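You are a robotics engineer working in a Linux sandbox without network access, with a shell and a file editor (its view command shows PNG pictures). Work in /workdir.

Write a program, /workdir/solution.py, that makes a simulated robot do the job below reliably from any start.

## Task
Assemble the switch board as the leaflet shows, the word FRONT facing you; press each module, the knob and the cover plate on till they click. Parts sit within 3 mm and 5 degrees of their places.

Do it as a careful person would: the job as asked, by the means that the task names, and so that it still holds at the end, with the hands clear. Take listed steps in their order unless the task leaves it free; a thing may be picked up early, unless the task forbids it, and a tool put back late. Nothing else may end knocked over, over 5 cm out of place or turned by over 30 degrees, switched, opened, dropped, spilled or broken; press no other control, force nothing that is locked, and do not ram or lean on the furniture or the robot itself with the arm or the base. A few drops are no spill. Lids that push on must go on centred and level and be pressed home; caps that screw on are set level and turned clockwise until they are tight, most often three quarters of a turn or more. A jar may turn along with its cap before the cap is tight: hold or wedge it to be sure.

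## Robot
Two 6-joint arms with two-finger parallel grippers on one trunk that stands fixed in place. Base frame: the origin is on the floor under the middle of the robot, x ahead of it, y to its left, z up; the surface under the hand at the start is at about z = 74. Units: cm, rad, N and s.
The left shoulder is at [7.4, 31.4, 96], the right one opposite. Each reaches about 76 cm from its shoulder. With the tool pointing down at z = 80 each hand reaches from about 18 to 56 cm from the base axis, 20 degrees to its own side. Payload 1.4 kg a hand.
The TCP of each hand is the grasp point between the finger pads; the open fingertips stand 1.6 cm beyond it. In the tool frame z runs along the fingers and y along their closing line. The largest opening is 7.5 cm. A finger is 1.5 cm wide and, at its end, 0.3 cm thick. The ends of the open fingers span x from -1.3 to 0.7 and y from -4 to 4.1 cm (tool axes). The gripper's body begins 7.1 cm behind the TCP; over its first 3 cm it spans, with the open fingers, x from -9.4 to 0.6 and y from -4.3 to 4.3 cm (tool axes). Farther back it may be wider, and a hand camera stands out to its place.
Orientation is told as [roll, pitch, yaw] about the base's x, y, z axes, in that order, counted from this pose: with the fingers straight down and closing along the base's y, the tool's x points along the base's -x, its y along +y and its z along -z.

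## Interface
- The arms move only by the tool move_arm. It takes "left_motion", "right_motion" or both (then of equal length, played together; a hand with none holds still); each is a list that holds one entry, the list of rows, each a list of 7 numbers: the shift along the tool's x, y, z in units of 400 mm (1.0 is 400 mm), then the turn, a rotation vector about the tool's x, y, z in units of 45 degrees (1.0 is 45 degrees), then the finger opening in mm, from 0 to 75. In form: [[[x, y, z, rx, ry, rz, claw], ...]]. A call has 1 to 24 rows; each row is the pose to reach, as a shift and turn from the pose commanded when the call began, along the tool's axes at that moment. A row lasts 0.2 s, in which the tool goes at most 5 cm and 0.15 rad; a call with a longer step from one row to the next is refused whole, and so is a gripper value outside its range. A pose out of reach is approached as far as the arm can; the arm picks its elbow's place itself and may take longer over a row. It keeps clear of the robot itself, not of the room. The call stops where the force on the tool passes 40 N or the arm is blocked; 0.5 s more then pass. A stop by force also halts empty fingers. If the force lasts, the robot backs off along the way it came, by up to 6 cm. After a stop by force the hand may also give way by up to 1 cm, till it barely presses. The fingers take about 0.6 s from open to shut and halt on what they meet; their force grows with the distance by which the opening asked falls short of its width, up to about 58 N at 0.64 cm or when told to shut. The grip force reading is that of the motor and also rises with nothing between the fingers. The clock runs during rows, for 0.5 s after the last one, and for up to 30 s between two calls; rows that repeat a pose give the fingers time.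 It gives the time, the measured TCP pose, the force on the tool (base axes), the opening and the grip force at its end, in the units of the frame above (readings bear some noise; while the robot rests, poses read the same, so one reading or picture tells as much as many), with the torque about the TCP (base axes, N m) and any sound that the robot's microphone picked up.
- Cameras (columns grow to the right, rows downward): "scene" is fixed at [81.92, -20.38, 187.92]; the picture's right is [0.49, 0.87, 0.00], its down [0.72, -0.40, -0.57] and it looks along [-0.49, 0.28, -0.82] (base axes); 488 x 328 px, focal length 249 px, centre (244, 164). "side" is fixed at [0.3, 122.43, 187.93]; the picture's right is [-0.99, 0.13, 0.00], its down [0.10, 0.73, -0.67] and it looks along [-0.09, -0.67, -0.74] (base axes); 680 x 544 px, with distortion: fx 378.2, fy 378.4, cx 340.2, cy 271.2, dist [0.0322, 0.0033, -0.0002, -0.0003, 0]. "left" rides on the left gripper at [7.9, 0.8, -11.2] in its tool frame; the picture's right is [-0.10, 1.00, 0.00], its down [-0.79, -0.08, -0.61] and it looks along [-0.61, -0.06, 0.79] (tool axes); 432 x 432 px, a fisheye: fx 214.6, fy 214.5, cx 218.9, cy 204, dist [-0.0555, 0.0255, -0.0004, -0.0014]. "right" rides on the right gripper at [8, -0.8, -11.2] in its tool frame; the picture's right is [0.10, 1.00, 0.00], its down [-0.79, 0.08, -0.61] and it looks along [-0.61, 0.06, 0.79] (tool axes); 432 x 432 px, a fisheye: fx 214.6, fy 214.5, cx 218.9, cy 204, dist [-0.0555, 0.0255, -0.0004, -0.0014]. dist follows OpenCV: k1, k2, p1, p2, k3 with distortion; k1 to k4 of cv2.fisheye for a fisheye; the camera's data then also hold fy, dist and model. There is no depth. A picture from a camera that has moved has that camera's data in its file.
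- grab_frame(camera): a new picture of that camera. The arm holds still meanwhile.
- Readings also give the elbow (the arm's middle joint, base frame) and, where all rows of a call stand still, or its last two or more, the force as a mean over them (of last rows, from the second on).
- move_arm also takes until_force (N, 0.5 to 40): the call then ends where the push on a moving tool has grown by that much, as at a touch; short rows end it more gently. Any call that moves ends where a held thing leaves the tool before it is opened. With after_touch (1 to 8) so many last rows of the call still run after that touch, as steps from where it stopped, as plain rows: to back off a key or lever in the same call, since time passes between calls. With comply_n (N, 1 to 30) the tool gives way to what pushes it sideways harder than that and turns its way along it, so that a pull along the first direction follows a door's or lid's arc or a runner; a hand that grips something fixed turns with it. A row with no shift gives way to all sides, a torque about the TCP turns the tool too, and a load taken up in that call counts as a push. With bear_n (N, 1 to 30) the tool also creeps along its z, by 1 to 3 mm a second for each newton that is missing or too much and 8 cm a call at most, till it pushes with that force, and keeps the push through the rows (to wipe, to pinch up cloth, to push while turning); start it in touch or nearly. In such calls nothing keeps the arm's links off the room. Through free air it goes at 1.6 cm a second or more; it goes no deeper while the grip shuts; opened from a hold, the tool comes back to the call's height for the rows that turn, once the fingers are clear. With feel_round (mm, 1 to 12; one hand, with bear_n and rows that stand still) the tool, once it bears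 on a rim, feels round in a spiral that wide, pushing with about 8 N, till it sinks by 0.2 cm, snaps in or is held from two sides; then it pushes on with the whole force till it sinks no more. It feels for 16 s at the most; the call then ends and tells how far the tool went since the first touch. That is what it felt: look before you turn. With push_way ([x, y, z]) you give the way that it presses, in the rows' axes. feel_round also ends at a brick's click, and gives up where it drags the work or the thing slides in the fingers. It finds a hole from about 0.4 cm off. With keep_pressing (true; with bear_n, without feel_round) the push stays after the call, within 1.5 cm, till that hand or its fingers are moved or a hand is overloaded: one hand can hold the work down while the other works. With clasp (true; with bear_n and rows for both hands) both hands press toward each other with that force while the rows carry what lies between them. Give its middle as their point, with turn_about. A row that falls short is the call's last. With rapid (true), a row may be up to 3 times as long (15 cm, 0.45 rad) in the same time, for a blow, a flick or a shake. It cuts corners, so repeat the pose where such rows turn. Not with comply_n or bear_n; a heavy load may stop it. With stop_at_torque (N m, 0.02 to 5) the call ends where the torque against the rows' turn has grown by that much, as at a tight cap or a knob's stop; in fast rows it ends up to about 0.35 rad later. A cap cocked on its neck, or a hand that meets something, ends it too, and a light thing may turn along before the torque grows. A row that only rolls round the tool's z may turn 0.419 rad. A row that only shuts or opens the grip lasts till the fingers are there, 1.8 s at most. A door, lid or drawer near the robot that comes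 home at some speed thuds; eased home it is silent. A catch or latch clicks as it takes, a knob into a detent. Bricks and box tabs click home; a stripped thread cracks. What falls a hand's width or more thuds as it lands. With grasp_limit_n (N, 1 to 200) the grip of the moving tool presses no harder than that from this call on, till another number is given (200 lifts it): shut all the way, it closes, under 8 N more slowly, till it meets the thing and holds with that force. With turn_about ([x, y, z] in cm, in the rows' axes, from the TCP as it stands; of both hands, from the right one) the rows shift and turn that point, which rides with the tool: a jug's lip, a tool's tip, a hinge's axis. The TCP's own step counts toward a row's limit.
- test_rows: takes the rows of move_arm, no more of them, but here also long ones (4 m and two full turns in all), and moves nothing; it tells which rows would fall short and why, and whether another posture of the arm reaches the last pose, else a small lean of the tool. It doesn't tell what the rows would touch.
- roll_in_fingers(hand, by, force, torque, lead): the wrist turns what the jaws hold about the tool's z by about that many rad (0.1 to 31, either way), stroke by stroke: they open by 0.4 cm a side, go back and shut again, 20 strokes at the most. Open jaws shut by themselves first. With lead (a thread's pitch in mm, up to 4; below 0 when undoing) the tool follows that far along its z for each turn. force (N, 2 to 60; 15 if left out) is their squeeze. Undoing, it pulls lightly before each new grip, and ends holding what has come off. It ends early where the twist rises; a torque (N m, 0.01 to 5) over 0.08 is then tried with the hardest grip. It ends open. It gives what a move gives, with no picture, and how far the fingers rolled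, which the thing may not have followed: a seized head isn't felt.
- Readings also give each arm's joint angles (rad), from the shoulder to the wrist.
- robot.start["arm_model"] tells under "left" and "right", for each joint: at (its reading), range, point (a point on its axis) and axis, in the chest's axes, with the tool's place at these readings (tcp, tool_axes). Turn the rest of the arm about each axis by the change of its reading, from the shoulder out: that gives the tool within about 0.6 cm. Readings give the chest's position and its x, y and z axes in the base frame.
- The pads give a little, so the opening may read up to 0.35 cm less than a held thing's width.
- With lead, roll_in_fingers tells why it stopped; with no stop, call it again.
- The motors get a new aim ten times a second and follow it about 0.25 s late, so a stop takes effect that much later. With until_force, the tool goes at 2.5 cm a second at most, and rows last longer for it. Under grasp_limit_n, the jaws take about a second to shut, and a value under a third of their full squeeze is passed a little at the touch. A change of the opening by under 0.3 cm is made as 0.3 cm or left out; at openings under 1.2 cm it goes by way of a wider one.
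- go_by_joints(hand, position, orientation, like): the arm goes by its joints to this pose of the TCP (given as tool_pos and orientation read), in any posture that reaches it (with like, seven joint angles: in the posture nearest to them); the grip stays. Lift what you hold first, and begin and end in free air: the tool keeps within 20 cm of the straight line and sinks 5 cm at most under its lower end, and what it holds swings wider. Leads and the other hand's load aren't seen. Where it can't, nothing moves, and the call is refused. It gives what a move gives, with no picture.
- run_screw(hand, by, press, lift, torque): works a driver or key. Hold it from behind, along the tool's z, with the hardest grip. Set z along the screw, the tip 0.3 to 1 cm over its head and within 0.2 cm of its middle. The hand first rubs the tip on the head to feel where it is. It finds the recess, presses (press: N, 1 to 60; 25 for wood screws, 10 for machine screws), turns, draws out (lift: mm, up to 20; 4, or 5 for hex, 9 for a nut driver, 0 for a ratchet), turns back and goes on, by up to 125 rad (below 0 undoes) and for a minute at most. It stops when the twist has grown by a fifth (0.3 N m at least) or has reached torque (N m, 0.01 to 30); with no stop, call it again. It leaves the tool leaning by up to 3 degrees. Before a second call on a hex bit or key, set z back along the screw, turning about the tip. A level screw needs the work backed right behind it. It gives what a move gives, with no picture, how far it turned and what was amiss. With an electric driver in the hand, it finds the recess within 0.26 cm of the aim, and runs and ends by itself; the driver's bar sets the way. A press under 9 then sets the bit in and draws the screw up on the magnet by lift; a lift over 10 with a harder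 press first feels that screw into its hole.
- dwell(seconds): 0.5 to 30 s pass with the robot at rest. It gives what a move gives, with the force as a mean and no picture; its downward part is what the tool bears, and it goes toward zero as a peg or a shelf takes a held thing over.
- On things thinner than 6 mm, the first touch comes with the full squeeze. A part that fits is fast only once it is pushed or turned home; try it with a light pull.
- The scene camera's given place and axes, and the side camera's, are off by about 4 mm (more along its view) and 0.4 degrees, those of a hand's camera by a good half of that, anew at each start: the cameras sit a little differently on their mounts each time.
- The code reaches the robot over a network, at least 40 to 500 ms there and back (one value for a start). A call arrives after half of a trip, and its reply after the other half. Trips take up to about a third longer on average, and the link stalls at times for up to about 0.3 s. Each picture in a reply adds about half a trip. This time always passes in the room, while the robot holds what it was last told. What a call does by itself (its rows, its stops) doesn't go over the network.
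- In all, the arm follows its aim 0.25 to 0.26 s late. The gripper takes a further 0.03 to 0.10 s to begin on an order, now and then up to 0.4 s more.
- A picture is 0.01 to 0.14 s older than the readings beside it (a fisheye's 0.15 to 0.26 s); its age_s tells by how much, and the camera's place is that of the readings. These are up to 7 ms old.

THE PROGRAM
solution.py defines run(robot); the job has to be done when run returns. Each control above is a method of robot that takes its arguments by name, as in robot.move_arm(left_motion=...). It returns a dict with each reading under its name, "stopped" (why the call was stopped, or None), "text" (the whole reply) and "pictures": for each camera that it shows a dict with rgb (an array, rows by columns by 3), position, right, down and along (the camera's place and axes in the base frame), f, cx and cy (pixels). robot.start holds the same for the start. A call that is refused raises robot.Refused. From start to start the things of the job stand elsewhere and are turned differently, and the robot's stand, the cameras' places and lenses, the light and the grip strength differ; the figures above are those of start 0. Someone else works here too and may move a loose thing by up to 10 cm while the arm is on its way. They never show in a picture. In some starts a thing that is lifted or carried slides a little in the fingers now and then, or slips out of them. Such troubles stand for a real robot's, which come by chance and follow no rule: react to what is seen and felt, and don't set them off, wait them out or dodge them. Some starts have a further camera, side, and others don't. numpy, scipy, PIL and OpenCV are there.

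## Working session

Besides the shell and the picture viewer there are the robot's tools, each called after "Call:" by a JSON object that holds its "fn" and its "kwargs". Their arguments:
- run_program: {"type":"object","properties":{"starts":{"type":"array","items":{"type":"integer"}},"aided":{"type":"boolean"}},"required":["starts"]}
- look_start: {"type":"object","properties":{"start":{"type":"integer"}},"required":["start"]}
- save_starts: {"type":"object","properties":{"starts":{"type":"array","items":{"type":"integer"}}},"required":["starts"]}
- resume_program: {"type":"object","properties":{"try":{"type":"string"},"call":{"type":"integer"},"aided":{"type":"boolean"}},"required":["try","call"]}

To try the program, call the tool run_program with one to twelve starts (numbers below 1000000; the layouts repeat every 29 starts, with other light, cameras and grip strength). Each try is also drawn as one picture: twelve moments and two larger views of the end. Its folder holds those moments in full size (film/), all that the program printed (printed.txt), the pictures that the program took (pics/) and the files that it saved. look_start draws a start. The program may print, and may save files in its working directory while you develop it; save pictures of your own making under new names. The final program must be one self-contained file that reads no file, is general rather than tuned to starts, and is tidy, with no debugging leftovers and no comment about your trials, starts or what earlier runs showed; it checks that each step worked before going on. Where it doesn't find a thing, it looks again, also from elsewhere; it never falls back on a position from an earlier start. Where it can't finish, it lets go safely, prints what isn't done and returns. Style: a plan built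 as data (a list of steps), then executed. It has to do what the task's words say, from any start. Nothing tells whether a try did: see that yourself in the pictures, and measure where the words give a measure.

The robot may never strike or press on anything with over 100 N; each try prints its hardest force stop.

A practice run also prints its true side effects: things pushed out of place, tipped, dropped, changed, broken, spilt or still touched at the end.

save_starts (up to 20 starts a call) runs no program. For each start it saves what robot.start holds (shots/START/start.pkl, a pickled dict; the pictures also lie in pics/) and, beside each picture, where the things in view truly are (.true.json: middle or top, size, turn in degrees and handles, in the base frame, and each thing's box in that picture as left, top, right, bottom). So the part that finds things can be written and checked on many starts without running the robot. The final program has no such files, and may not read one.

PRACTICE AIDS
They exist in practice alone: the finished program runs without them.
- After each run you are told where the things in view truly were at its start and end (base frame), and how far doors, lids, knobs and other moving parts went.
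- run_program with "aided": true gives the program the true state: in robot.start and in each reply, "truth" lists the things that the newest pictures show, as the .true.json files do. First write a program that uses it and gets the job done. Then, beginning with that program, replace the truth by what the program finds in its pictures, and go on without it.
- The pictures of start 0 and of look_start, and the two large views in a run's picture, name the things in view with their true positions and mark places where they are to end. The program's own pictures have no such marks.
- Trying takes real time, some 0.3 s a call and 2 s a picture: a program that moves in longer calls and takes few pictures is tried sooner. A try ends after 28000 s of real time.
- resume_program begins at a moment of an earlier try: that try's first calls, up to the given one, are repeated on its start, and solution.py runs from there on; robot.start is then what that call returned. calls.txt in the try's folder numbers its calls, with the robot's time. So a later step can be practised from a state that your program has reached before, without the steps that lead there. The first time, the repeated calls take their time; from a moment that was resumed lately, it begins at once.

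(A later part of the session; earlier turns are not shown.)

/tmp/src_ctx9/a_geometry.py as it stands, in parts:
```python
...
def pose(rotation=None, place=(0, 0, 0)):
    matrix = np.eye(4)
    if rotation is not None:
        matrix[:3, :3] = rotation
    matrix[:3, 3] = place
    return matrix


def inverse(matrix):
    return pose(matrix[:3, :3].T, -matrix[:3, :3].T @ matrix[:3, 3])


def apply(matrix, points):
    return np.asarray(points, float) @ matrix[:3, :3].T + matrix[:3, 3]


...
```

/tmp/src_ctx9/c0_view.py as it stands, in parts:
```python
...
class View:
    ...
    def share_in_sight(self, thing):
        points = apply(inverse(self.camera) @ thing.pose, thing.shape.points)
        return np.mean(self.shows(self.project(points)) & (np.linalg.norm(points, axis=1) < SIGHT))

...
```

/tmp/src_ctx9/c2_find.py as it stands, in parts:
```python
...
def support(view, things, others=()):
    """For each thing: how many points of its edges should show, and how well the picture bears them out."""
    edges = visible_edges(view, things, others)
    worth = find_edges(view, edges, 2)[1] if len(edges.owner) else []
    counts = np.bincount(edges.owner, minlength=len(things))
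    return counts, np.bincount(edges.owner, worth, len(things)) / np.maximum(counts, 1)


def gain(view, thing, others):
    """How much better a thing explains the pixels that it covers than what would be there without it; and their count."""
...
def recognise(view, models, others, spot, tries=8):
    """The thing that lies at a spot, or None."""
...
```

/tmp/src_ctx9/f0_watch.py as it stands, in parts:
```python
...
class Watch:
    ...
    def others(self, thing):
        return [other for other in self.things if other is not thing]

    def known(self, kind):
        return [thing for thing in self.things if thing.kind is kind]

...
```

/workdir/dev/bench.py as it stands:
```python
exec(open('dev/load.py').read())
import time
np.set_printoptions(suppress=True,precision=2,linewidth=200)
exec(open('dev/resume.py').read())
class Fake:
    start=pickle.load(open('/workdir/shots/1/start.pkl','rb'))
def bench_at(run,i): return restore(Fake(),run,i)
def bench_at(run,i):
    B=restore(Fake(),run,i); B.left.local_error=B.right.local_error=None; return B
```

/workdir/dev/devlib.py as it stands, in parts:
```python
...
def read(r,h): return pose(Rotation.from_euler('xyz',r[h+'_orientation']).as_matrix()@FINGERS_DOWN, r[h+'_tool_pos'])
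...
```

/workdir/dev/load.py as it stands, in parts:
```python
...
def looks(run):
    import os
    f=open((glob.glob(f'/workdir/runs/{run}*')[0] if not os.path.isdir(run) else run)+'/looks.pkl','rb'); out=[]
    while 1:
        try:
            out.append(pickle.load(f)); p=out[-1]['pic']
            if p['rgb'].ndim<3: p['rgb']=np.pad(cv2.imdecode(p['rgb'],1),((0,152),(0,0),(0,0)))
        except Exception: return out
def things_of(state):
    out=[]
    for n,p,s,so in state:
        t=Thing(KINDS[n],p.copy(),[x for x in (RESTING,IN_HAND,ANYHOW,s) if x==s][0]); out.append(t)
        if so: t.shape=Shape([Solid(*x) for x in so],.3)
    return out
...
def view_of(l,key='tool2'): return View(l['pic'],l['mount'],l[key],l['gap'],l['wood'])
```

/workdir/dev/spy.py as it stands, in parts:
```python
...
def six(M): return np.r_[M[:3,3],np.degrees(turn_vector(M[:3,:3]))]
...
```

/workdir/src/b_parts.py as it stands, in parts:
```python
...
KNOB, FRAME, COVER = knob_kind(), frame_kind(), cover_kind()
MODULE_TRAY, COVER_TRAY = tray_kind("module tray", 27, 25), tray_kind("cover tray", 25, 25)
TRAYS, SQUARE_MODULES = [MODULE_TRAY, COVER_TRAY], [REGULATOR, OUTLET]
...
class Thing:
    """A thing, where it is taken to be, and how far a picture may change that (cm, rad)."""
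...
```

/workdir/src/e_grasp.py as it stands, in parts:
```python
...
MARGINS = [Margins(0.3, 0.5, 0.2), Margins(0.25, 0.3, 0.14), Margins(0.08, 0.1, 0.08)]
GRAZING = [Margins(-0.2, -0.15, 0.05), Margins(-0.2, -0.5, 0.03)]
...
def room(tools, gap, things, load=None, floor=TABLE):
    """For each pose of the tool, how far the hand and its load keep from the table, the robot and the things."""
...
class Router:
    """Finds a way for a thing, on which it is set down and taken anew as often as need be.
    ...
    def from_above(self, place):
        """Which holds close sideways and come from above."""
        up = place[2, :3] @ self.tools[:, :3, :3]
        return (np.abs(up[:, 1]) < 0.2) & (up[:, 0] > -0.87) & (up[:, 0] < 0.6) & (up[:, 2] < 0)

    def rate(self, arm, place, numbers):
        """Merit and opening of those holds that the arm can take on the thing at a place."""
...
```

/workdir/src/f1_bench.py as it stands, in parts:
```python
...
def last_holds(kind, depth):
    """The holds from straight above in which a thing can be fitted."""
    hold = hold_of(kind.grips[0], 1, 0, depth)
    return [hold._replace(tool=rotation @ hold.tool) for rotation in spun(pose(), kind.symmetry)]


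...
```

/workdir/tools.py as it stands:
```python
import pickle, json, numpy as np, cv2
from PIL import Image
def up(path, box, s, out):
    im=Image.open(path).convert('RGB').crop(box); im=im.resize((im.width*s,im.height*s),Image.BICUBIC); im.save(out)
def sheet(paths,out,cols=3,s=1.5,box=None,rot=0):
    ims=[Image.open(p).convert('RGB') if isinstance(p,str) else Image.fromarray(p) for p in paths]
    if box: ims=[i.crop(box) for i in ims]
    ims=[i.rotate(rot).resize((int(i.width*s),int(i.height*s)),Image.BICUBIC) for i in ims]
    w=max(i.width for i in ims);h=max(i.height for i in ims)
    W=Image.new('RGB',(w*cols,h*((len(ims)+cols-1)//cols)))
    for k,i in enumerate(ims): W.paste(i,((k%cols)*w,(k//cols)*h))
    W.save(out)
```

View /workdir/v/a.png

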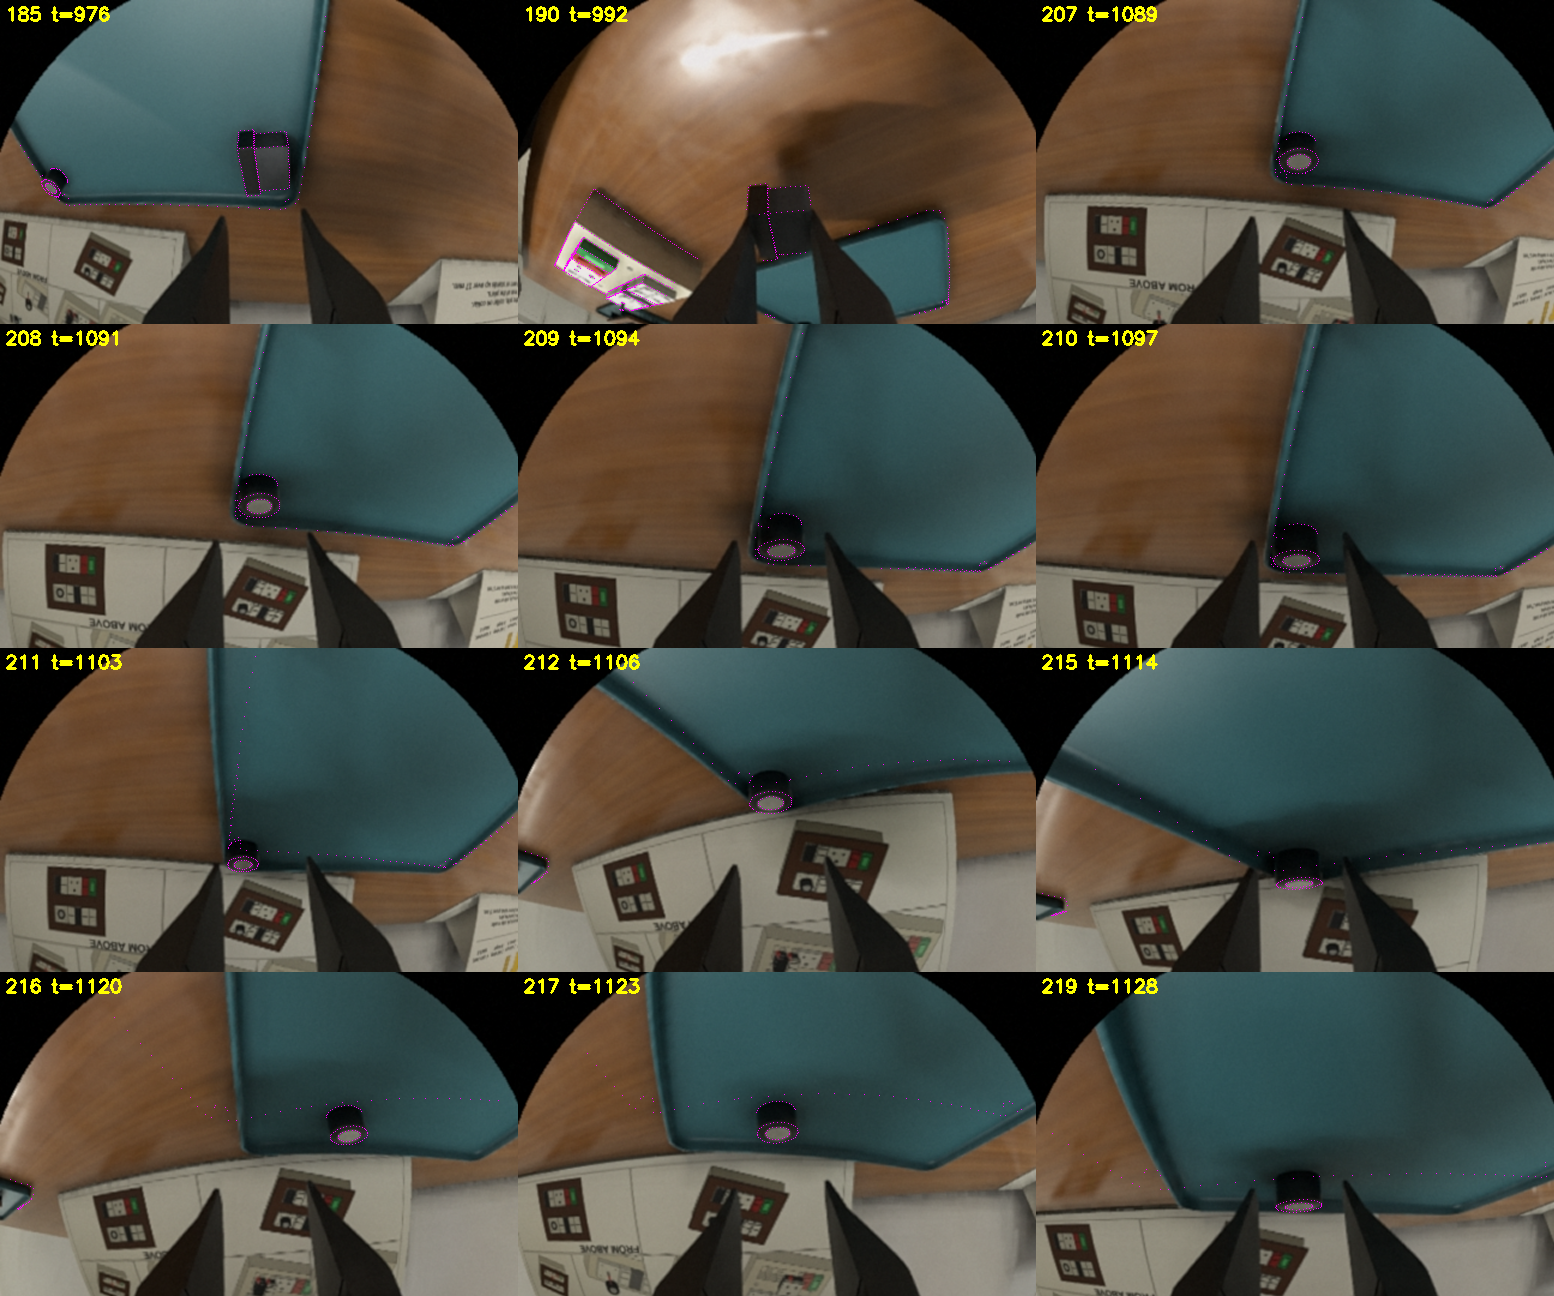

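```bash
cd /workdir && cat > /tmp/k.py <<'EOF'
exec(open('dev/bench.py').read())
B=bench_at('059_start333',207)
k=B.known(KNOB)[0]; tr=B.known(MODULE_TRAY)[0]
print('knob in tray',six(inverse(tr.pose)@k.pose), six(k.pose), six(tr.pose))
for lv,m in enumerate(MARGINS+GRAZING):
    R=Router(k,B.others(k),[B.left],m,[],last_holds=last_holds(KNOB,.3))
    r=R.rate(B.left,k.pose,np.flatnonzero(R.from_above(k.pose)))
    print('level',lv,len(r))
    for n in sorted(r,key=lambda n:-r[n][0])[:8]:
        t=k.pose@R.tools[n]; print('  ',n,np.round(r[n],2),'tilt %.0f'%math.degrees(math.asin(t[2,0])),'depthmerit %.2f'%R.holds[n].merit,'y in tray',(tr.pose[:3,:3].T@t[:3,1]).round(2),'tip',apply(inverse(tr.pose)@t,1.6*Z).round(2),'room',room([t],r[n][1],[tr]).round(2),room([t],2.7,[tr]).round(2))
L=looks('059_start333')
for i in (208,209,210):
    l=L[i]; T=things_of(l['after']); tr=[t for t in T if t.kind is MODULE_TRAY][0]; k=[t for t in T if t.kind is KNOB][0]
    t=l['tool2']; print(i,'tip',apply(inverse(tr.pose)@t,1.6*Z).round(2),'y',(tr.pose[:3,:3].T@t[:3,1]).round(2),'knob',six(inverse(tr.pose)@k.pose)[:3],[room([t],g,[tr]).round(2)[0] for g in (2.7,3.3,4,4.9)])
EOF
python3 /tmp/k.py; cat src/d1_arm.py
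```

```text
knob in tray [-12.14  -8.71   0.48  -0.54  -0.19 -89.85] [61.75 14.76 74.32 -0.16 -0.24  0.1 ] [53.04 26.9  73.89  0.23  0.13 89.96]
level 0 4
   1636 [4.83 4.9 ] tilt -40 depthmerit -0.85 y in tray [ 0.26 -0.97  0.01] tip [-11.72  -8.59   1.68] room [0.68] [0.85]
   1568 [4.67 4.9 ] tilt -40 depthmerit -0.50 y in tray [ 0.26 -0.97  0.01] tip [-11.94  -8.65   1.42] room [0.35] [0.53]
   1840 [4.03 4.1 ] tilt -40 depthmerit -0.85 y in tray [ 0.5  -0.86  0.01] tip [-11.76  -8.49   1.68] room [0.37] [0.59]
   1836 [3.98 4.1 ] tilt -30 depthmerit -0.85 y in tray [ 0.5  -0.86  0.01] tip [-11.82  -8.52   1.75] room [0.38] [0.56]
level 1 7
   1636 [4.83 4.9 ] tilt -40 depthmerit -0.85 y in tray [ 0.26 -0.97  0.01] tip [-11.72  -8.59   1.68] room [0.68] [0.85]
   1598 [4.67 4.9 ] tilt 30 depthmerit -0.85 y in tray [-0.26  0.97 -0.01] tip [-11.95  -8.65   1.85] room [0.62] [0.8]
   1568 [4.67 4.9 ] tilt -40 depthmerit -0.50 y in tray [ 0.26 -0.97  0.01] tip [-11.94  -8.65   1.42] room [0.35] [0.53]
   1530 [4.36 4.9 ] tilt 30 depthmerit -0.50 y in tray [-0.26  0.97 -0.01] tip [-12.12  -8.7    1.55] room [0.27] [0.47]
   1836 [4.31 4.9 ] tilt -30 depthmerit -0.85 y in tray [ 0.5  -0.86  0.01] tip [-11.82  -8.52   1.75] room [0.25] [0.56]
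   580 [4.27 4.9 ] tilt -30 depthmerit -0.85 y in tray [ 0.86  0.5  -0.01] tip [-12.32  -8.39   1.75] room [0.96] [0.27]
   1840 [4.03 4.1 ] tilt -40 depthmerit -0.85 y in tray [ 0.5  -0.86  0.01] tip [-11.76  -8.49   1.68] room [0.37] [0.59]
level 2 19
   1636 [4.83 4.9 ] tilt -40 depthmerit -0.85 y in tray [ 0.26 -0.97  0.01] tip [-11.72  -8.59   1.68] room [0.68] [0.85]
   1598 [4.67 4.9 ] tilt 30 depthmerit -0.85 y in tray [-0.26  0.97 -0.01] tip [-11.95  -8.65   1.85] room [0.62] [0.8]
   1594 [4.67 4.9 ] tilt 20 depthmerit -0.85 y in tray [-0.26  0.97 -0.01] tip [-12.04  -8.68   1.88] room [0.57] [0.7]
   1568 [4.67 4.9 ] tilt -40 depthmerit -0.50 y in tray [ 0.26 -0.97  0.01] tip [-11.94  -8.65   1.42] room [0.35] [0.53]
   376 [4.41 4.9 ] tilt -30 depthmerit -0.85 y in tray [ 0.97  0.26 -0.01] tip [-12.23  -8.35   1.75] room [1.01] [0.18]
   1530 [4.36 4.9 ] tilt 30 depthmerit -0.50 y in tray [-0.26  0.97 -0.01] tip [-12.12  -8.7    1.55] room [0.27] [0.47]
   1526 [4.32 4.9 ] tilt 20 depthmerit -0.50 y in tray [-0.26  0.97 -0.01] tip [-12.16  -8.71   1.55] room [0.22] [0.36]
   1836 [4.31 4.9 ] tilt -30 depthmerit -0.85 y in tray [ 0.5  -0.86  0.01] tip [-11.82  -8.52   1.75] room [0.25] [0.56]
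level 3 63
   1636 [4.83 4.9 ] tilt -40 depthmerit -0.85 y in tray [ 0.26 -0.97  0.01] tip [-11.72  -8.59   1.68] room [0.68] [0.85]
   36 [4.82 4.9 ] tilt -30 depthmerit 0.00 y in tray [ 1.  0. -0.] tip [-12.14  -8.77   1.02] room [0.28] [-0.04]
   1598 [4.67 4.9 ] tilt 30 depthmerit -0.85 y in tray [-0.26  0.97 -0.01] tip [-11.95  -8.65   1.85] room [0.62] [0.8]
   1594 [4.67 4.9 ] tilt 20 depthmerit -0.85 y in tray [-0.26  0.97 -0.01] tip [-12.04  -8.68   1.88] room [0.57] [0.7]
   1568 [4.67 4.9 ] tilt -40 depthmerit -0.50 y in tray [ 0.26 -0.97  0.01] tip [-11.94  -8.65   1.42] room [0.35] [0.53]
   240 [4.63 4.9 ] tilt -30 depthmerit 0.00 y in tray [ 0.97  0.26 -0.01] tip [-12.12  -8.77   1.02] room [0.27] [-0.13]
   40 [4.62 4.9 ] tilt -40 depthmerit 0.00 y in tray [ 1.  0. -0.] tip [-12.14  -8.83   1.03] room [0.2] [-0.06]
   2312 [4.56 4.9 ] tilt -30 depthmerit 0.00 y in tray [ 0.97 -0.26 -0.  ] tip [-12.15  -8.77   1.02] room [0.28] [-0.17]
level 4 63
   1636 [4.83 4.9 ] tilt -40 depthmerit -0.85 y in tray [ 0.26 -0.97  0.01] tip [-11.72  -8.59   1.68] room [0.68] [0.85]
   36 [4.82 4.9 ] tilt -30 depthmerit 0.00 y in tray [ 1.  0. -0.] tip [-12.14  -8.77   1.02] room [0.28] [-0.04]
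   1598 [4.67 4.9 ] tilt 30 depthmerit -0.85 y in tray [-0.26  0.97 -0.01] tip [-11.95  -8.65   1.85] room [0.62] [0.8]
   1594 [4.67 4.9 ] tilt 20 depthmerit -0.85 y in tray [-0.26  0.97 -0.01] tip [-12.04  -8.68   1.88] room [0.57] [0.7]
   1568 [4.67 4.9 ] tilt -40 depthmerit -0.50 y in tray [ 0.26 -0.97  0.01] tip [-11.94  -8.65   1.42] room [0.35] [0.53]
   240 [4.63 4.9 ] tilt -30 depthmerit 0.00 y in tray [ 0.97  0.26 -0.01] tip [-12.12  -8.77   1.02] room [0.27] [-0.13]
   40 [4.62 4.9 ] tilt -40 depthmerit 0.00 y in tray [ 1.  0. -0.] tip [-12.14  -8.83   1.03] room [0.2] [-0.06]
   2312 [4.56 4.9 ] tilt -30 depthmerit 0.00 y in tray [ 0.97 -0.26 -0.  ] tip [-12.15  -8.77   1.02] room [0.28] [-0.17]
208 tip [-12.09  -8.33   5.31] y [ 0.97  0.26 -0.  ] knob [-12.15  -8.66   0.56] [np.float64(4.82), np.float64(4.82), np.float64(4.82), np.float64(4.82)]
209 tip [-12.25  -8.4    1.96] y [ 0.97  0.26 -0.01] knob [-12.25  -8.52   0.56] [np.float64(0.32), np.float64(0.55), np.float64(0.87), np.float64(1.22)]
210 tip [-12.12  -7.93   1.52] y [ 0.97  0.26 -0.  ] knob [-12.23  -8.47   0.56] [np.float64(0.03), np.float64(0.26), np.float64(0.56), np.float64(0.79)]


class Trouble(Exception):
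    """A step did not go as it should."""


WIDE_OPEN, EMPTY_GAP, PAD_GIVE = 7.5, 0.7, 0.085
JOINT_STIFFNESS = np.array([80, 80, 80, 10, 10, 10])
JOINT_FRICTION = np.array([0.006, 0.012, -0.010, 0.009, -0.009, 0.009])
FADING = (1, 1, -0.85, -0.85, 0.65, 0.65, -0.45, -0.45, 0.25, 0)
POSTURE_ERROR = np.diag(np.square([0.25, 0.25, 0.25, 0.012, 0.012, 0.012]))
READING_ERRORS = np.diag(np.square([0.008, 0.009, 0.016, 0.056, 0.02, 0.033, 0.4, 0.4, 0.4]))


class Arm:
    """Moves one hand. Poses are true ones: the errors of the joints' readings are learnt from pictures."""

    def __init__(self, robot, side):
        self.robot, self.side, self.reply = robot, side, robot.start
        self.model = Kinematics(robot.start, side)
        self.aim, self.aim_is_sure, self.opening = self.reading, True, WIDE_OPEN
        picture = robot.start["pictures"][side]
        self.given_mount, self.wood = inverse(self.reading) @ camera_reading(picture), wood_tone(picture)
        self.asides = [View(picture, self.given_mount, self.reading, self.gap, self.wood).fingers_aside(self.gap)]
        offsetting = np.eye(9)
        offsetting[6:, :6] = -self.model.chain(self.model.angles(pose(FINGERS_DOWN, (44, self.model.base[1], 85))))[1][:3]
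        self.errors, self.errors_spread = np.zeros(9), offsetting @ READING_ERRORS @ offsetting.T
        self.local_error, self.clicks, self.pops = None, 0, 0

    @property
    def reading(self):
        rotation = Rotation.from_euler("xyz", self.reply[self.side + "_orientation"]).as_matrix()
        return pose(rotation @ FINGERS_DOWN, self.reply[self.side + "_tool_pos"])

    @property
    def gap(self):
        return self.reply[self.side + "_finger_gap"]

    @property
    def trail(self):
        """How far the joints stay behind their aim."""
        return self.model.angles(self.aim) - self.model.angles(self.reading)

    @property
    def mount(self):
        return shifted(self.given_mount, -np.median(self.asides) * Y)

    @property
    def tool(self):
        return self.true_pose(self.reading)

    def tool_at(self, angles):
        """The hand's true pose at some joint readings; the errors are six joints' offsets and a shift."""
        tool = shifted(self.model.tool(angles + self.errors[:6]), self.errors[6:])
        return tool if self.local_error is None else tool @ self.local_error

    def true_pose(self, reading):
        return self.tool_at(self.model.angles(reading))

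    def angles(self, tool):
        """The joint readings at which the hand truly has this pose."""
        tool = tool if self.local_error is None else tool @ inverse(self.local_error)
        return self.model.angles(shifted(tool, -self.errors[6:])) - self.errors[:6]

    def margin(self, tool):
        return self.model.margin(self.angles(tool))

    def listen(self, reply):
        self.clicks += bool(re.search("heard:.*(snap|click)", reply["text"]))
        self.pops += bool(re.search("heard:.*pop", reply["text"]))
        return reply

    def view(self):
        picture = self.listen(self.robot.grab_frame(camera=self.side))["pictures"][self.side]
        tool = self.true_pose(camera_reading(picture) @ inverse(self.given_mount))
        view = View(picture, self.mount, tool, self.gap, self.wood)
        if self.opening == WIDE_OPEN:
            self.asides.append(np.median(self.asides) + view.fingers_aside(self.gap))
        return view

    def doubt(self, tool):
        """How unsure a pose of the hand is, and how that goes with the errors of the readings."""
        motion = np.c_[self.model.chain(self.angles(tool) + self.errors[:6])[1], np.eye(6, 3)]
        shared = self.errors_spread @ motion.T * (self.local_error is None)
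        return motion @ shared + POSTURE_ERROR, shared

    def learn(self, expected, found, spread):
        """Take in that a picture shows the hand at another pose than was expected."""
        angles, (before, shared) = self.angles(expected), self.doubt(expected)
        gain = shared @ np.linalg.inv(before)
        self.errors = self.errors + gain @ difference(found, expected)
        self.errors_spread = self.errors_spread - 0.7 * gain @ (before - spread) @ gain.T
        self.local_error = None
        self.local_error = inverse(self.tool_at(angles)) @ found

    def send(self, path, give=4.0):
        """Play joint angles as rows, one every 0.2 s; the hand has to end within some give of the last."""
        for first in range(0, len(path), 24):
            places, rows = [self.model.tool(angles) for angles in path[first:first + 24]], []
            for place in places:
                step = inverse(self.aim) @ place
                rows.append([*step[:3, 3] / 40, *turn_vector(step[:3, :3]) / (math.pi / 4), 10 * self.opening])
            try:
                self.reply = self.listen(self.robot.move_arm(**{self.side + "_motion": [np.array(rows).tolist()]}))
            except self.robot.Refused as refusal:
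                raise Trouble(f"a move of the {self.side} arm was refused") from refusal
            self.aim = places[-1]
            if self.reply["stopped"] or "out of reach" in self.reply["text"] or apart(self.reading, self.aim)[0] > give:
                self.aim, self.aim_is_sure = self.reading, False
                raise Trouble(f"the {self.side} arm was stopped short")

    def renew_aim(self):
        """After a stop, tell the robot outright where the hand is to be, as rows count from the commanded pose."""
        if not self.aim_is_sure:
            turns = Rotation.from_matrix(self.aim[:3, :3] @ FINGERS_DOWN).as_euler("xyz")
            with contextlib.suppress(self.robot.Refused):
                self.reply = self.robot.go_by_joints(hand=self.side, position=self.aim[:3, 3].tolist(),
                                                     orientation=turns.tolist(), like=self.reply[self.side + "_joint angles"])
                self.aim_is_sure = True

    def eased(self, waypoints, pace=1.0):
        """Rows that lead from the present aim through waypoints, starting and ending gently."""
        waypoints = np.array([self.model.angles(self.aim), *waypoints])
        places = [self.model.tool(angles) for angles in waypoints]
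        rows = [max(*np.divide(apart(a, b), (4.2, 7.2)), np.abs(change).max() / 0.15, 1e-6) / pace
                for a, b, change in zip(places, places[1:], np.diff(waypoints, axis=0))]
        progress = np.r_[0, np.cumsum(rows)]
        time = np.linspace(0, 1, math.ceil(1.5 * progress[-1]) + 2)[1:]
        wanted = progress[-1] * time ** 2 * (3 - 2 * time)
        return list(np.array([np.interp(wanted, progress, column) for column in waypoints.T]).T)

    def line(self, start, goal):
        """Joint angles along the straight way to a pose."""
        if self.margin(goal) < 0:
            raise Trouble(f"a pose is out of the {self.side} arm's reach")
        return [self.angles(blend(start, goal, share)) for share in (0.25, 0.5, 0.75, 1)]

    def move(self, *goals, pace=0.4, shake=0.0, trail=0.0):
        """Go straight from pose to pose, aiming off by a trail; a fading shake frees the joints from their friction."""
        starts = (self.tool_at(self.model.angles(self.aim) - trail), *goals)
        path = self.eased(np.vstack([self.line(start, goal) for start, goal in zip(starts, goals)]) + trail, pace)
        ending = FADING if shake else (0, 0)
        self.send(path + [path[-1] + shake * share * JOINT_FRICTION for share in ending])

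    def go_on(self, *goals, pace=0.3):
        self.move(*goals, pace=pace, trail=self.trail)

    def set_fingers(self, opening):
        self.opening = min(opening, WIDE_OPEN)
        self.send([self.model.angles(self.aim)] * 4)

    def rise(self, height):
        """Go straight up, as nearly as the joints' ranges allow."""
        start, goal = self.true_pose(self.aim), shifted(self.tool, height * Z)
        way = [self.angles(blend(start, goal, share)) for share in (0.25, 0.5, 0.75, 1)]
        path = self.eased(np.clip(way, *(self.model.limits + (0.02, -0.02)).T), 0.4)
        self.send(path + path[-1:] * 2)

    def ease_off(self):
        """Stay where the hand is, and press no more."""
        self.send(self.eased([self.model.angles(self.reading)], 0.5))

    def press(self, tool, forces):
        """Press straight down over a pose, harder and harder, till something clicks or the robot won't go on."""
        clicks = self.clicks
        with contextlib.suppress(Trouble):
            for force in forces:
                angles = self.angles(shifted(tool, (self.tool[2, 3] - tool[2, 3]) * Z))
                angles -= force * self.model.chain(angles)[1][2] / 100 / JOINT_STIFFNESS
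                self.send(self.eased([angles], 0.3) + [angles], give=math.inf)
                if self.clicks > clicks or self.tool[2, 3] < tool[2, 3] - 1.5:
                    break
        with contextlib.suppress(Trouble):
            self.move(shifted(tool, (self.tool[2, 3] - tool[2, 3]) * Z))
```

```bash
cd /workdir && cp -r src /tmp/src_ctx10 && cat > dev/trayfix.py <<'EOF'
exec(open('dev/load.py').read())
import time
np.set_printoptions(suppress=True,precision=2,linewidth=200)
for run in sys.argv[1:]:
    L=looks(run); n=0
    for i,l in enumerate(L):
        v=view_of(l); T=things_of(l['after'])
        for t in T:
            if t.kind in TRAYS and v.share_in_sight(t)>0.2:
                o=[x for x in T if x is not t]
                c,s=support(v,[t],o)
                if s[0]<0.2 and n<22:
                    n+=1; t0=time.time(); r,b=recognise(v,[Thing(t.kind)],o,t.middle,4); g,a=gain(v,t,o); g2,a2=gain(v,r,o); c2,s2=support(v,[r],o)
                    print(run[-3:],i,t.kind.name[:3],'share %.2f n %d sup %.2f gain %.0f'%(v.share_in_sight(t),c[0],s[0],g),six(t.pose)[[0,1,5]].round(1),'->',six(r.pose)[[0,1,5]].round(1),b,'n %d sup %.2f gain %.0f'%(c2[0],s2[0],g2),'%.1fs'%(time.time()-t0),flush=True)
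EOF
(timeout 550 python3 dev/trayfix.py 059_start327 059_start333 059_start322 059_start325 059_start326 059_start331 > /tmp/t1.txt & timeout 550 python3 dev/trayfix.py 055_start310 055_start311 055_start312 055_start313 055_start315 055_start316 055_start317 055_start319 055_start320 055_start321 > /tmp/t2.txt; wait); cat /tmp/t1.txt /tmp/t2.txt
```

```text
327 13 mod share 0.62 n 106 sup 0.05 gain 19673 [53.1 16.6 86.1] -> [50.9 19.4 79. ] True n 77 sup 0.48 gain 31435 0.3s
327 17 mod share 0.26 n 25 sup 0.04 gain 519 [53.1 16.5 85.7] -> [51.3 19.6 78.8] True n 17 sup 0.58 gain 2154 0.3s
327 18 mod share 0.37 n 50 sup 0.07 gain 21748 [53.2 16.5 84.3] -> [50.7 19.4 79.5] True n 30 sup 0.51 gain 36825 0.3s
327 19 mod share 0.39 n 60 sup 0.08 gain 20000 [53.2 16.6 84. ] -> [50.7 19.5 79.6] True n 32 sup 0.50 gain 33126 0.3s
327 20 mod share 0.36 n 19 sup 0.05 gain 17974 [53.2 16.6 83.2] -> [51.3 19.3 78.6] True n 63 sup 0.69 gain 23507 0.3s
327 21 mod share 0.51 n 52 sup 0.03 gain 15727 [53.2 16.7 83.2] -> [51.4 19.7 79.4] True n 52 sup 0.47 gain 23553 0.3s
327 22 mod share 0.38 n 17 sup 0.05 gain 17776 [53.1 16.7 83.7] -> [51.3 19.3 79. ] True n 66 sup 0.64 gain 23337 0.3s
327 23 mod share 0.26 n 16 sup 0.03 gain 5907 [53.1 16.7 83.2] -> [51.1 19.6 78.7] True n 46 sup 0.60 gain 10164 0.3s
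327 24 mod share 0.61 n 99 sup 0.07 gain 20159 [53.2 16.6 85.1] -> [50.6 19.3 79.3] True n 71 sup 0.47 gain 29297 0.3s
327 25 mod share 0.99 n 139 sup 0.08 gain 33685 [53.4 16.8 88. ] -> [50.9 19.8 79.9] True n 123 sup 0.37 gain 53713 0.3s
327 26 mod share 0.54 n 51 sup 0.07 gain 67692 [53.4 16.8 87.2] -> [51.  19.4 79.5] True n 57 sup 0.45 gain 91037 0.3s
327 27 mod share 0.51 n 44 sup 0.09 gain 75558 [53.3 16.8 88.3] -> [51.  19.3 79.2] True n 52 sup 0.40 gain 97760 0.3s
327 28 mod share 0.45 n 33 sup 0.12 gain 91770 [53.2 16.7 89.6] -> [50.8 19.3 77.5] True n 45 sup 0.28 gain 110064 0.3s
327 29 mod share 0.53 n 57 sup 0.13 gain 77811 [53.  16.9 89.4] -> [51.  19.3 79.3] True n 46 sup 0.49 gain 93679 0.3s
327 30 mod share 0.70 n 98 sup 0.07 gain 52679 [52.9 16.8 90.5] -> [51.2 19.5 78.2] True n 69 sup 0.46 gain 66133 0.3s
327 31 mod share 0.65 n 89 sup 0.08 gain 54304 [53.2 16.6 92.1] -> [51.3 19.7 78.6] True n 69 sup 0.51 gain 65898 0.3s
327 32 mod share 0.66 n 92 sup 0.09 gain 53745 [53.3 16.6 92.9] -> [51.2 19.6 78.6] True n 66 sup 0.48 gain 67038 0.3s
327 33 mod share 0.48 n 66 sup 0.06 gain 50592 [53.3 16.5 92.2] -> [51.3 20.  78.8] True n 55 sup 0.44 gain 65340 0.3s
327 34 mod share 0.52 n 80 sup 0.09 gain 50477 [53.1 16.4 94.1] -> [51.3 19.8 79.5] True n 55 sup 0.42 gain 64755 0.3s
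327 35 mod share 0.52 n 75 sup 0.11 gain 52186 [53.  16.5 93.4] -> [51.2 19.5 78.7] True n 60 sup 0.46 gain 65767 0.3s
327 36 mod share 0.53 n 78 sup 0.12 gain 52693 [53.  16.4 94.1] -> [51.2 19.6 78.3] True n 63 sup 0.48 gain 65909 0.3s
327 37 mod share 0.47 n 69 sup 0.09 gain 46264 [53.1 16.5 94.3] -> [51.3 20.  78.9] True n 55 sup 0.42 gain 61147 0.3s
333 212 mod share 0.45 n 35 sup 0.06 gain 84249 [53.3 26.7 89.4] -> [54.4 24.4  5.8] True n 32 sup 0.36 gain 101676 0.3s
333 213 mod share 0.49 n 38 sup 0.07 gain 115830 [53.2 26.8 88.7] -> [53.8 24.4  7. ] True n 32 sup 0.33 gain 134088 0.3s
333 214 mod share 0.41 n 36 sup 0.08 gain 175474 [53.3 26.8 87.8] -> [54.  25.5 97.2] True n 27 sup 0.46 gain 185542 0.3s
333 215 mod share 0.41 n 33 sup 0.16 gain 183700 [53.6 26.9 86.7] -> [53.  24.4  7.5] True n 26 sup 0.41 gain 181161 0.3s
333 216 mod share 0.42 n 38 sup 0.03 gain 44870 [53.6 26.9 86.7] -> [ 61.6  29.  162.3] True n 69 sup 0.37 gain 97817 0.3s
333 217 mod share 0.46 n 47 sup 0.04 gain 84876 [53.6 26.9 86.7] -> [ 62.1  28.9 164.4] True n 78 sup 0.27 gain 135107 0.3s
333 218 mod share 0.51 n 45 sup 0.03 gain 104795 [53.5 26.9 87. ] -> [ 61.8  29.  163.1] True n 89 sup 0.37 gain 157058 0.3s
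333 219 mod share 0.43 n 43 sup 0.04 gain 169229 [53.5 27.  87.3] -> [ 61.3  29.9 158.6] True n 78 sup 0.45 gain 200051 0.3s
333 220 mod share 0.49 n 48 sup 0.04 gain 103188 [53.5 27.1 87.5] -> [ 61.9  29.1 163.8] True n 85 sup 0.31 gain 154875 0.3s
333 221 mod share 0.75 n 134 sup 0.04 gain -10336 [53.3 27.2 88.4] -> [61.4 30.9 71.9] True n 67 sup 0.38 gain 11473 0.2s
333 222 mod share 0.75 n 142 sup 0.04 gain -10760 [53.4 27.3 87.6] -> [61.5 30.7 68.9] True n 61 sup 0.41 gain 12453 0.2s
333 236 mod share 0.38 n 47 sup 0.04 gain 2416 [53.4 27.2 86.3] -> [61.5 30.3 70. ] True n 40 sup 0.52 gain 15794 0.3s
333 237 mod share 0.32 n 33 sup 0.06 gain 6920 [53.4 27.3 87.2] -> [ 61.4  29.2 159.2] True n 20 sup 0.85 gain 16247 0.3s
333 238 mod share 0.32 n 33 sup 0.04 gain 6406 [53.5 27.3 87.6] -> [ 61.4  29.7 159.9] True n 20 sup 0.85 gain 15826 0.3s
333 239 mod share 0.33 n 35 sup 0.05 gain 6009 [53.5 27.2 88.1] -> [ 61.3  29.7 160.1] True n 21 sup 0.82 gain 15576 0.3s
333 240 mod share 0.34 n 44 sup 0.05 gain 5356 [53.4 27.3 89.5] -> [ 61.4  29.6 159.7] True n 29 sup 0.73 gain 15189 0.3s
333 241 mod share 0.34 n 42 sup 0.05 gain 5398 [53.4 27.4 89.9] -> [ 61.3  29.6 159.5] True n 30 sup 0.70 gain 15126 0.3s
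333 242 mod share 0.34 n 45 sup 0.05 gain 5860 [53.4 27.4 89.9] -> [ 61.5  29.5 159.4] True n 27 sup 0.75 gain 15443 0.3s
333 243 mod share 0.34 n 43 sup 0.05 gain 6136 [53.4 27.5 90.5] -> [ 61.4  29.4 159.3] True n 26 sup 0.78 gain 15490 0.3s
333 244 mod share 0.42 n 59 sup 0.05 gain -2760 [53.3 27.6 91.3] -> [ 61.3  29.5 159.7] True n 42 sup 0.50 gain 15311 0.3s
322 4 mod share 0.28 n 27 sup 0.18 gain 6909 [53.2 11.4 89.9] -> [56.1 12.7 87.4] True n 41 sup 0.38 gain 9707 0.3s
322 99 mod share 0.50 n 50 sup 0.14 gain 98923 [53.  11.2 86.6] -> [54.5 10.8 82.4] True n 51 sup 0.35 gain 102731 0.3s
322 107 mod share 0.31 n 39 sup 0.18 gain 24620 [54.1 11.  83.1] -> [54.4 10.9 82.1] True n 39 sup 0.38 gain 25558 0.2s
322 162 mod share 0.43 n 72 sup 0.17 gain 40076 [54.8 11.  81.5] -> [ 54.2  11.6 166.6] True n 72 sup 0.16 gain 39945 0.2s
322 192 mod share 0.51 n 40 sup 0.16 gain 7340 [54.8 10.8 82.3] -> [55.1 10.6 82.7] True n 40 sup 0.17 gain 7326 0.3s
322 193 mod share 0.52 n 51 sup 0.14 gain 11030 [54.8 10.7 81.9] -> [ 56.   11.4 171.2] True n 48 sup 0.17 gain 10972 0.3s
322 206 cov share 0.28 n 43 sup 0.20 gain 1565 [ 52.  -39.2  84.1] -> [ 53.4 -40.2   4. ] True n 43 sup 0.22 gain 1531 0.2s
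322 208 mod share 0.37 n 40 sup 0.17 gain 8981 [55.  10.6 82.3] -> [ 56.1  11.2 171.7] True n 38 sup 0.19 gain 9028 0.3s
325 18 mod share 0.82 n 93 sup 0.19 gain 86174 [53.4 16.8 83.4] -> [52.9 16.8 86.9] True n 86 sup 0.30 gain 92919 0.3s
325 19 mod share 0.79 n 88 sup 0.15 gain 90158 [53.4 16.8 83.6] -> [53.1 16.5 89.2] True n 73 sup 0.27 gain 99766 0.3s
325 20 mod share 0.57 n 58 sup 0.19 gain 101021 [53.5 16.6 84.3] -> [52.9 16.5 87.7] True n 54 sup 0.29 gain 110419 0.3s
325 22 mod share 0.59 n 66 sup 0.18 gain 66369 [53.3 16.6 84.6] -> [52.9 16.8 88.3] True n 64 sup 0.31 gain 68855 0.3s
325 49 mod share 0.66 n 49 sup 0.19 gain 7004 [53.1 16.7 90.3] -> [ 54.7  16.4 177.4] True n 49 sup 0.28 gain 7986 0.3s
325 108 mod share 0.67 n 58 sup 0.18 gain 7398 [53.4 16.4 85.7] -> [54.6 14.9 94.1] True n 51 sup 0.15 gain 8088 0.3s
325 152 mod share 0.28 n 33 sup 0.16 gain 23053 [53.1 16.9 90.6] -> [53.  16.  89.1] True n 35 sup 0.35 gain 24383 0.3s
325 169 mod share 0.68 n 61 sup 0.18 gain 9125 [53.3 16.4 87.7] -> [53.9 15.9 90.2] True n 60 sup 0.21 gain 9656 0.3s
326 204 mod share 0.24 n 34 sup 0.17 gain 2302 [53.  17.  89.5] -> [53.  16.3 89. ] True n 28 sup 0.31 gain 3432 0.2s
326 222 mod share 0.68 n 68 sup 0.19 gain 8964 [53.1 16.4 87.7] -> [53.8 15.5 93.6] True n 63 sup 0.17 gain 9298 0.3s
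326 226 mod share 0.23 n 31 sup 0.16 gain 1845 [53.1 16.8 89.1] -> [53.2 16.2 89.2] True n 29 sup 0.29 gain 2746 0.3s
326 233 cov share 0.26 n 37 sup 0.17 gain 2514 [ 52.9 -34.4  86.6] -> [ 52.3 -34.6  83.1] True n 35 sup 0.16 gain 2505 0.2s
326 234 cov share 0.26 n 37 sup 0.16 gain 2201 [ 52.8 -34.4  87.4] -> [ 52.3 -34.4  84.2] True n 36 sup 0.14 gain 2174 0.2s
326 236 cov share 0.26 n 36 sup 0.20 gain 2466 [ 52.7 -34.5  87.1] -> [ 52.2 -34.5  83.4] True n 34 sup 0.19 gain 2454 0.2s
331 6 mod share 0.21 n 26 sup 0.07 gain 4013 [53.3 21.9 88.9] -> [53.  22.8 90.2] True n 22 sup 0.32 gain 7302 0.3s
331 11 cov share 0.21 n 25 sup 0.16 gain 21353 [ 52.3 -27.9  88.4] -> [ 52.3 -27.6  -0.8] True n 26 sup 0.20 gain 26340 0.2s
311 6 cov share 0.28 n 26 sup 0.17 gain 3465 [ 53.5 -25.4  90.6] -> [ 53.9 -26.3   2.4] True n 31 sup 0.32 gain 3688 0.2s
311 7 cov share 0.25 n 20 sup 0.12 gain 2497 [ 53.5 -25.4  90.6] -> [ 53.9 -26.4   4. ] True n 21 sup 0.22 gain 2699 0.2s
311 143 cov share 0.25 n 0 sup 0.00 gain 0 [ 54.  -26.3  91.5] -> [ 62.  -18.3  36. ] False n 0 sup 0.00 gain 0 0.1s
312 100 mod share 0.34 n 0 sup 0.00 gain 0 [53.1 16.8 88.8] -> [ 61.1  24.8 152. ] False n 13 sup 0.05 gain -8450 0.2s
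312 101 mod share 0.34 n 0 sup 0.00 gain 0 [53.1 16.8 88.8] -> [ 61.1  24.8 156.2] False n 10 sup 0.04 gain -6108 0.2s
312 141 mod share 0.69 n 60 sup 0.20 gain 6883 [53.  16.2 89. ] -> [53.2 16.2 89.9] True n 63 sup 0.20 gain 6885 0.3s
312 185 mod share 0.67 n 62 sup 0.19 gain 11016 [53.2 16.1 89. ] -> [ 54.3  16.9 177.7] True n 53 sup 0.17 gain 11010 0.3s
313 7 cov share 0.39 n 71 sup 0.18 gain 4705 [ 52.4 -29.9  80.3] -> [ 51.8 -29.7  79.7] True n 67 sup 0.41 gain 4844 0.2s
313 124 cov share 0.21 n 25 sup 0.17 gain 3047 [ 52.5 -29.2  80.5] -> [ 52.2 -30.5  80.3] True n 23 sup 0.67 gain 4191 0.2s
317 5 cov share 0.22 n 24 sup 0.15 gain 4496 [ 53.8 -39.3  86.4] -> [ 53.8 -40.1  86.5] True n 21 sup 0.79 gain 4486 0.2s
317 105 mod share 0.57 n 54 sup 0.17 gain 6381 [52.7 11.7 85.7] -> [52.7 11.7 85.8] True n 54 sup 0.18 gain 6500 0.3s
317 157 mod share 0.57 n 48 sup 0.20 gain 7648 [52.8 11.5 85.6] -> [53.  11.6 85.6] True n 47 sup 0.18 gain 7789 0.3s
317 158 mod share 0.58 n 60 sup 0.20 gain 13061 [52.9 11.4 85.9] -> [ 53.7  11.5 171.2] True n 52 sup 0.17 gain 13545 0.3s
320 10 cov share 0.36 n 38 sup 0.17 gain 3756 [ 53.5 -29.5   3.3] -> [ 53.9 -29.9   5.3] True n 35 sup 0.17 gain 3757 0.2s
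320 13 mod share 0.56 n 57 sup 0.19 gain 91197 [53.2 21.8 90.4] -> [52.8 21.6 89.7] True n 53 sup 0.24 gain 92940 0.3s
320 14 mod share 0.51 n 52 sup 0.17 gain 95570 [53.1 21.6 89.4] -> [52.7 21.5 88.9] True n 48 sup 0.24 gain 97312 0.3s
320 21 mod share 0.45 n 58 sup 0.18 gain 52136 [52.8 21.9 91.2] -> [53.3 21.8 88.3] True n 61 sup 0.16 gain 52365 0.3s
320 29 mod share 0.56 n 63 sup 0.19 gain 136993 [53. 22. 89.] -> [52.9 22.  91.2] True n 59 sup 0.17 gain 136958 0.3s
320 38 mod share 0.36 n 44 sup 0.19 gain 45567 [53.1 21.8 90.2] -> [53.1 21.9 90.2] True n 44 sup 0.21 gain 45568 0.3s
320 178 mod share 0.81 n 101 sup 0.18 gain 15803 [53.3 21.9 90. ] -> [54.3 22.  -0.2] True n 96 sup 0.17 gain 16541 0.3s
```

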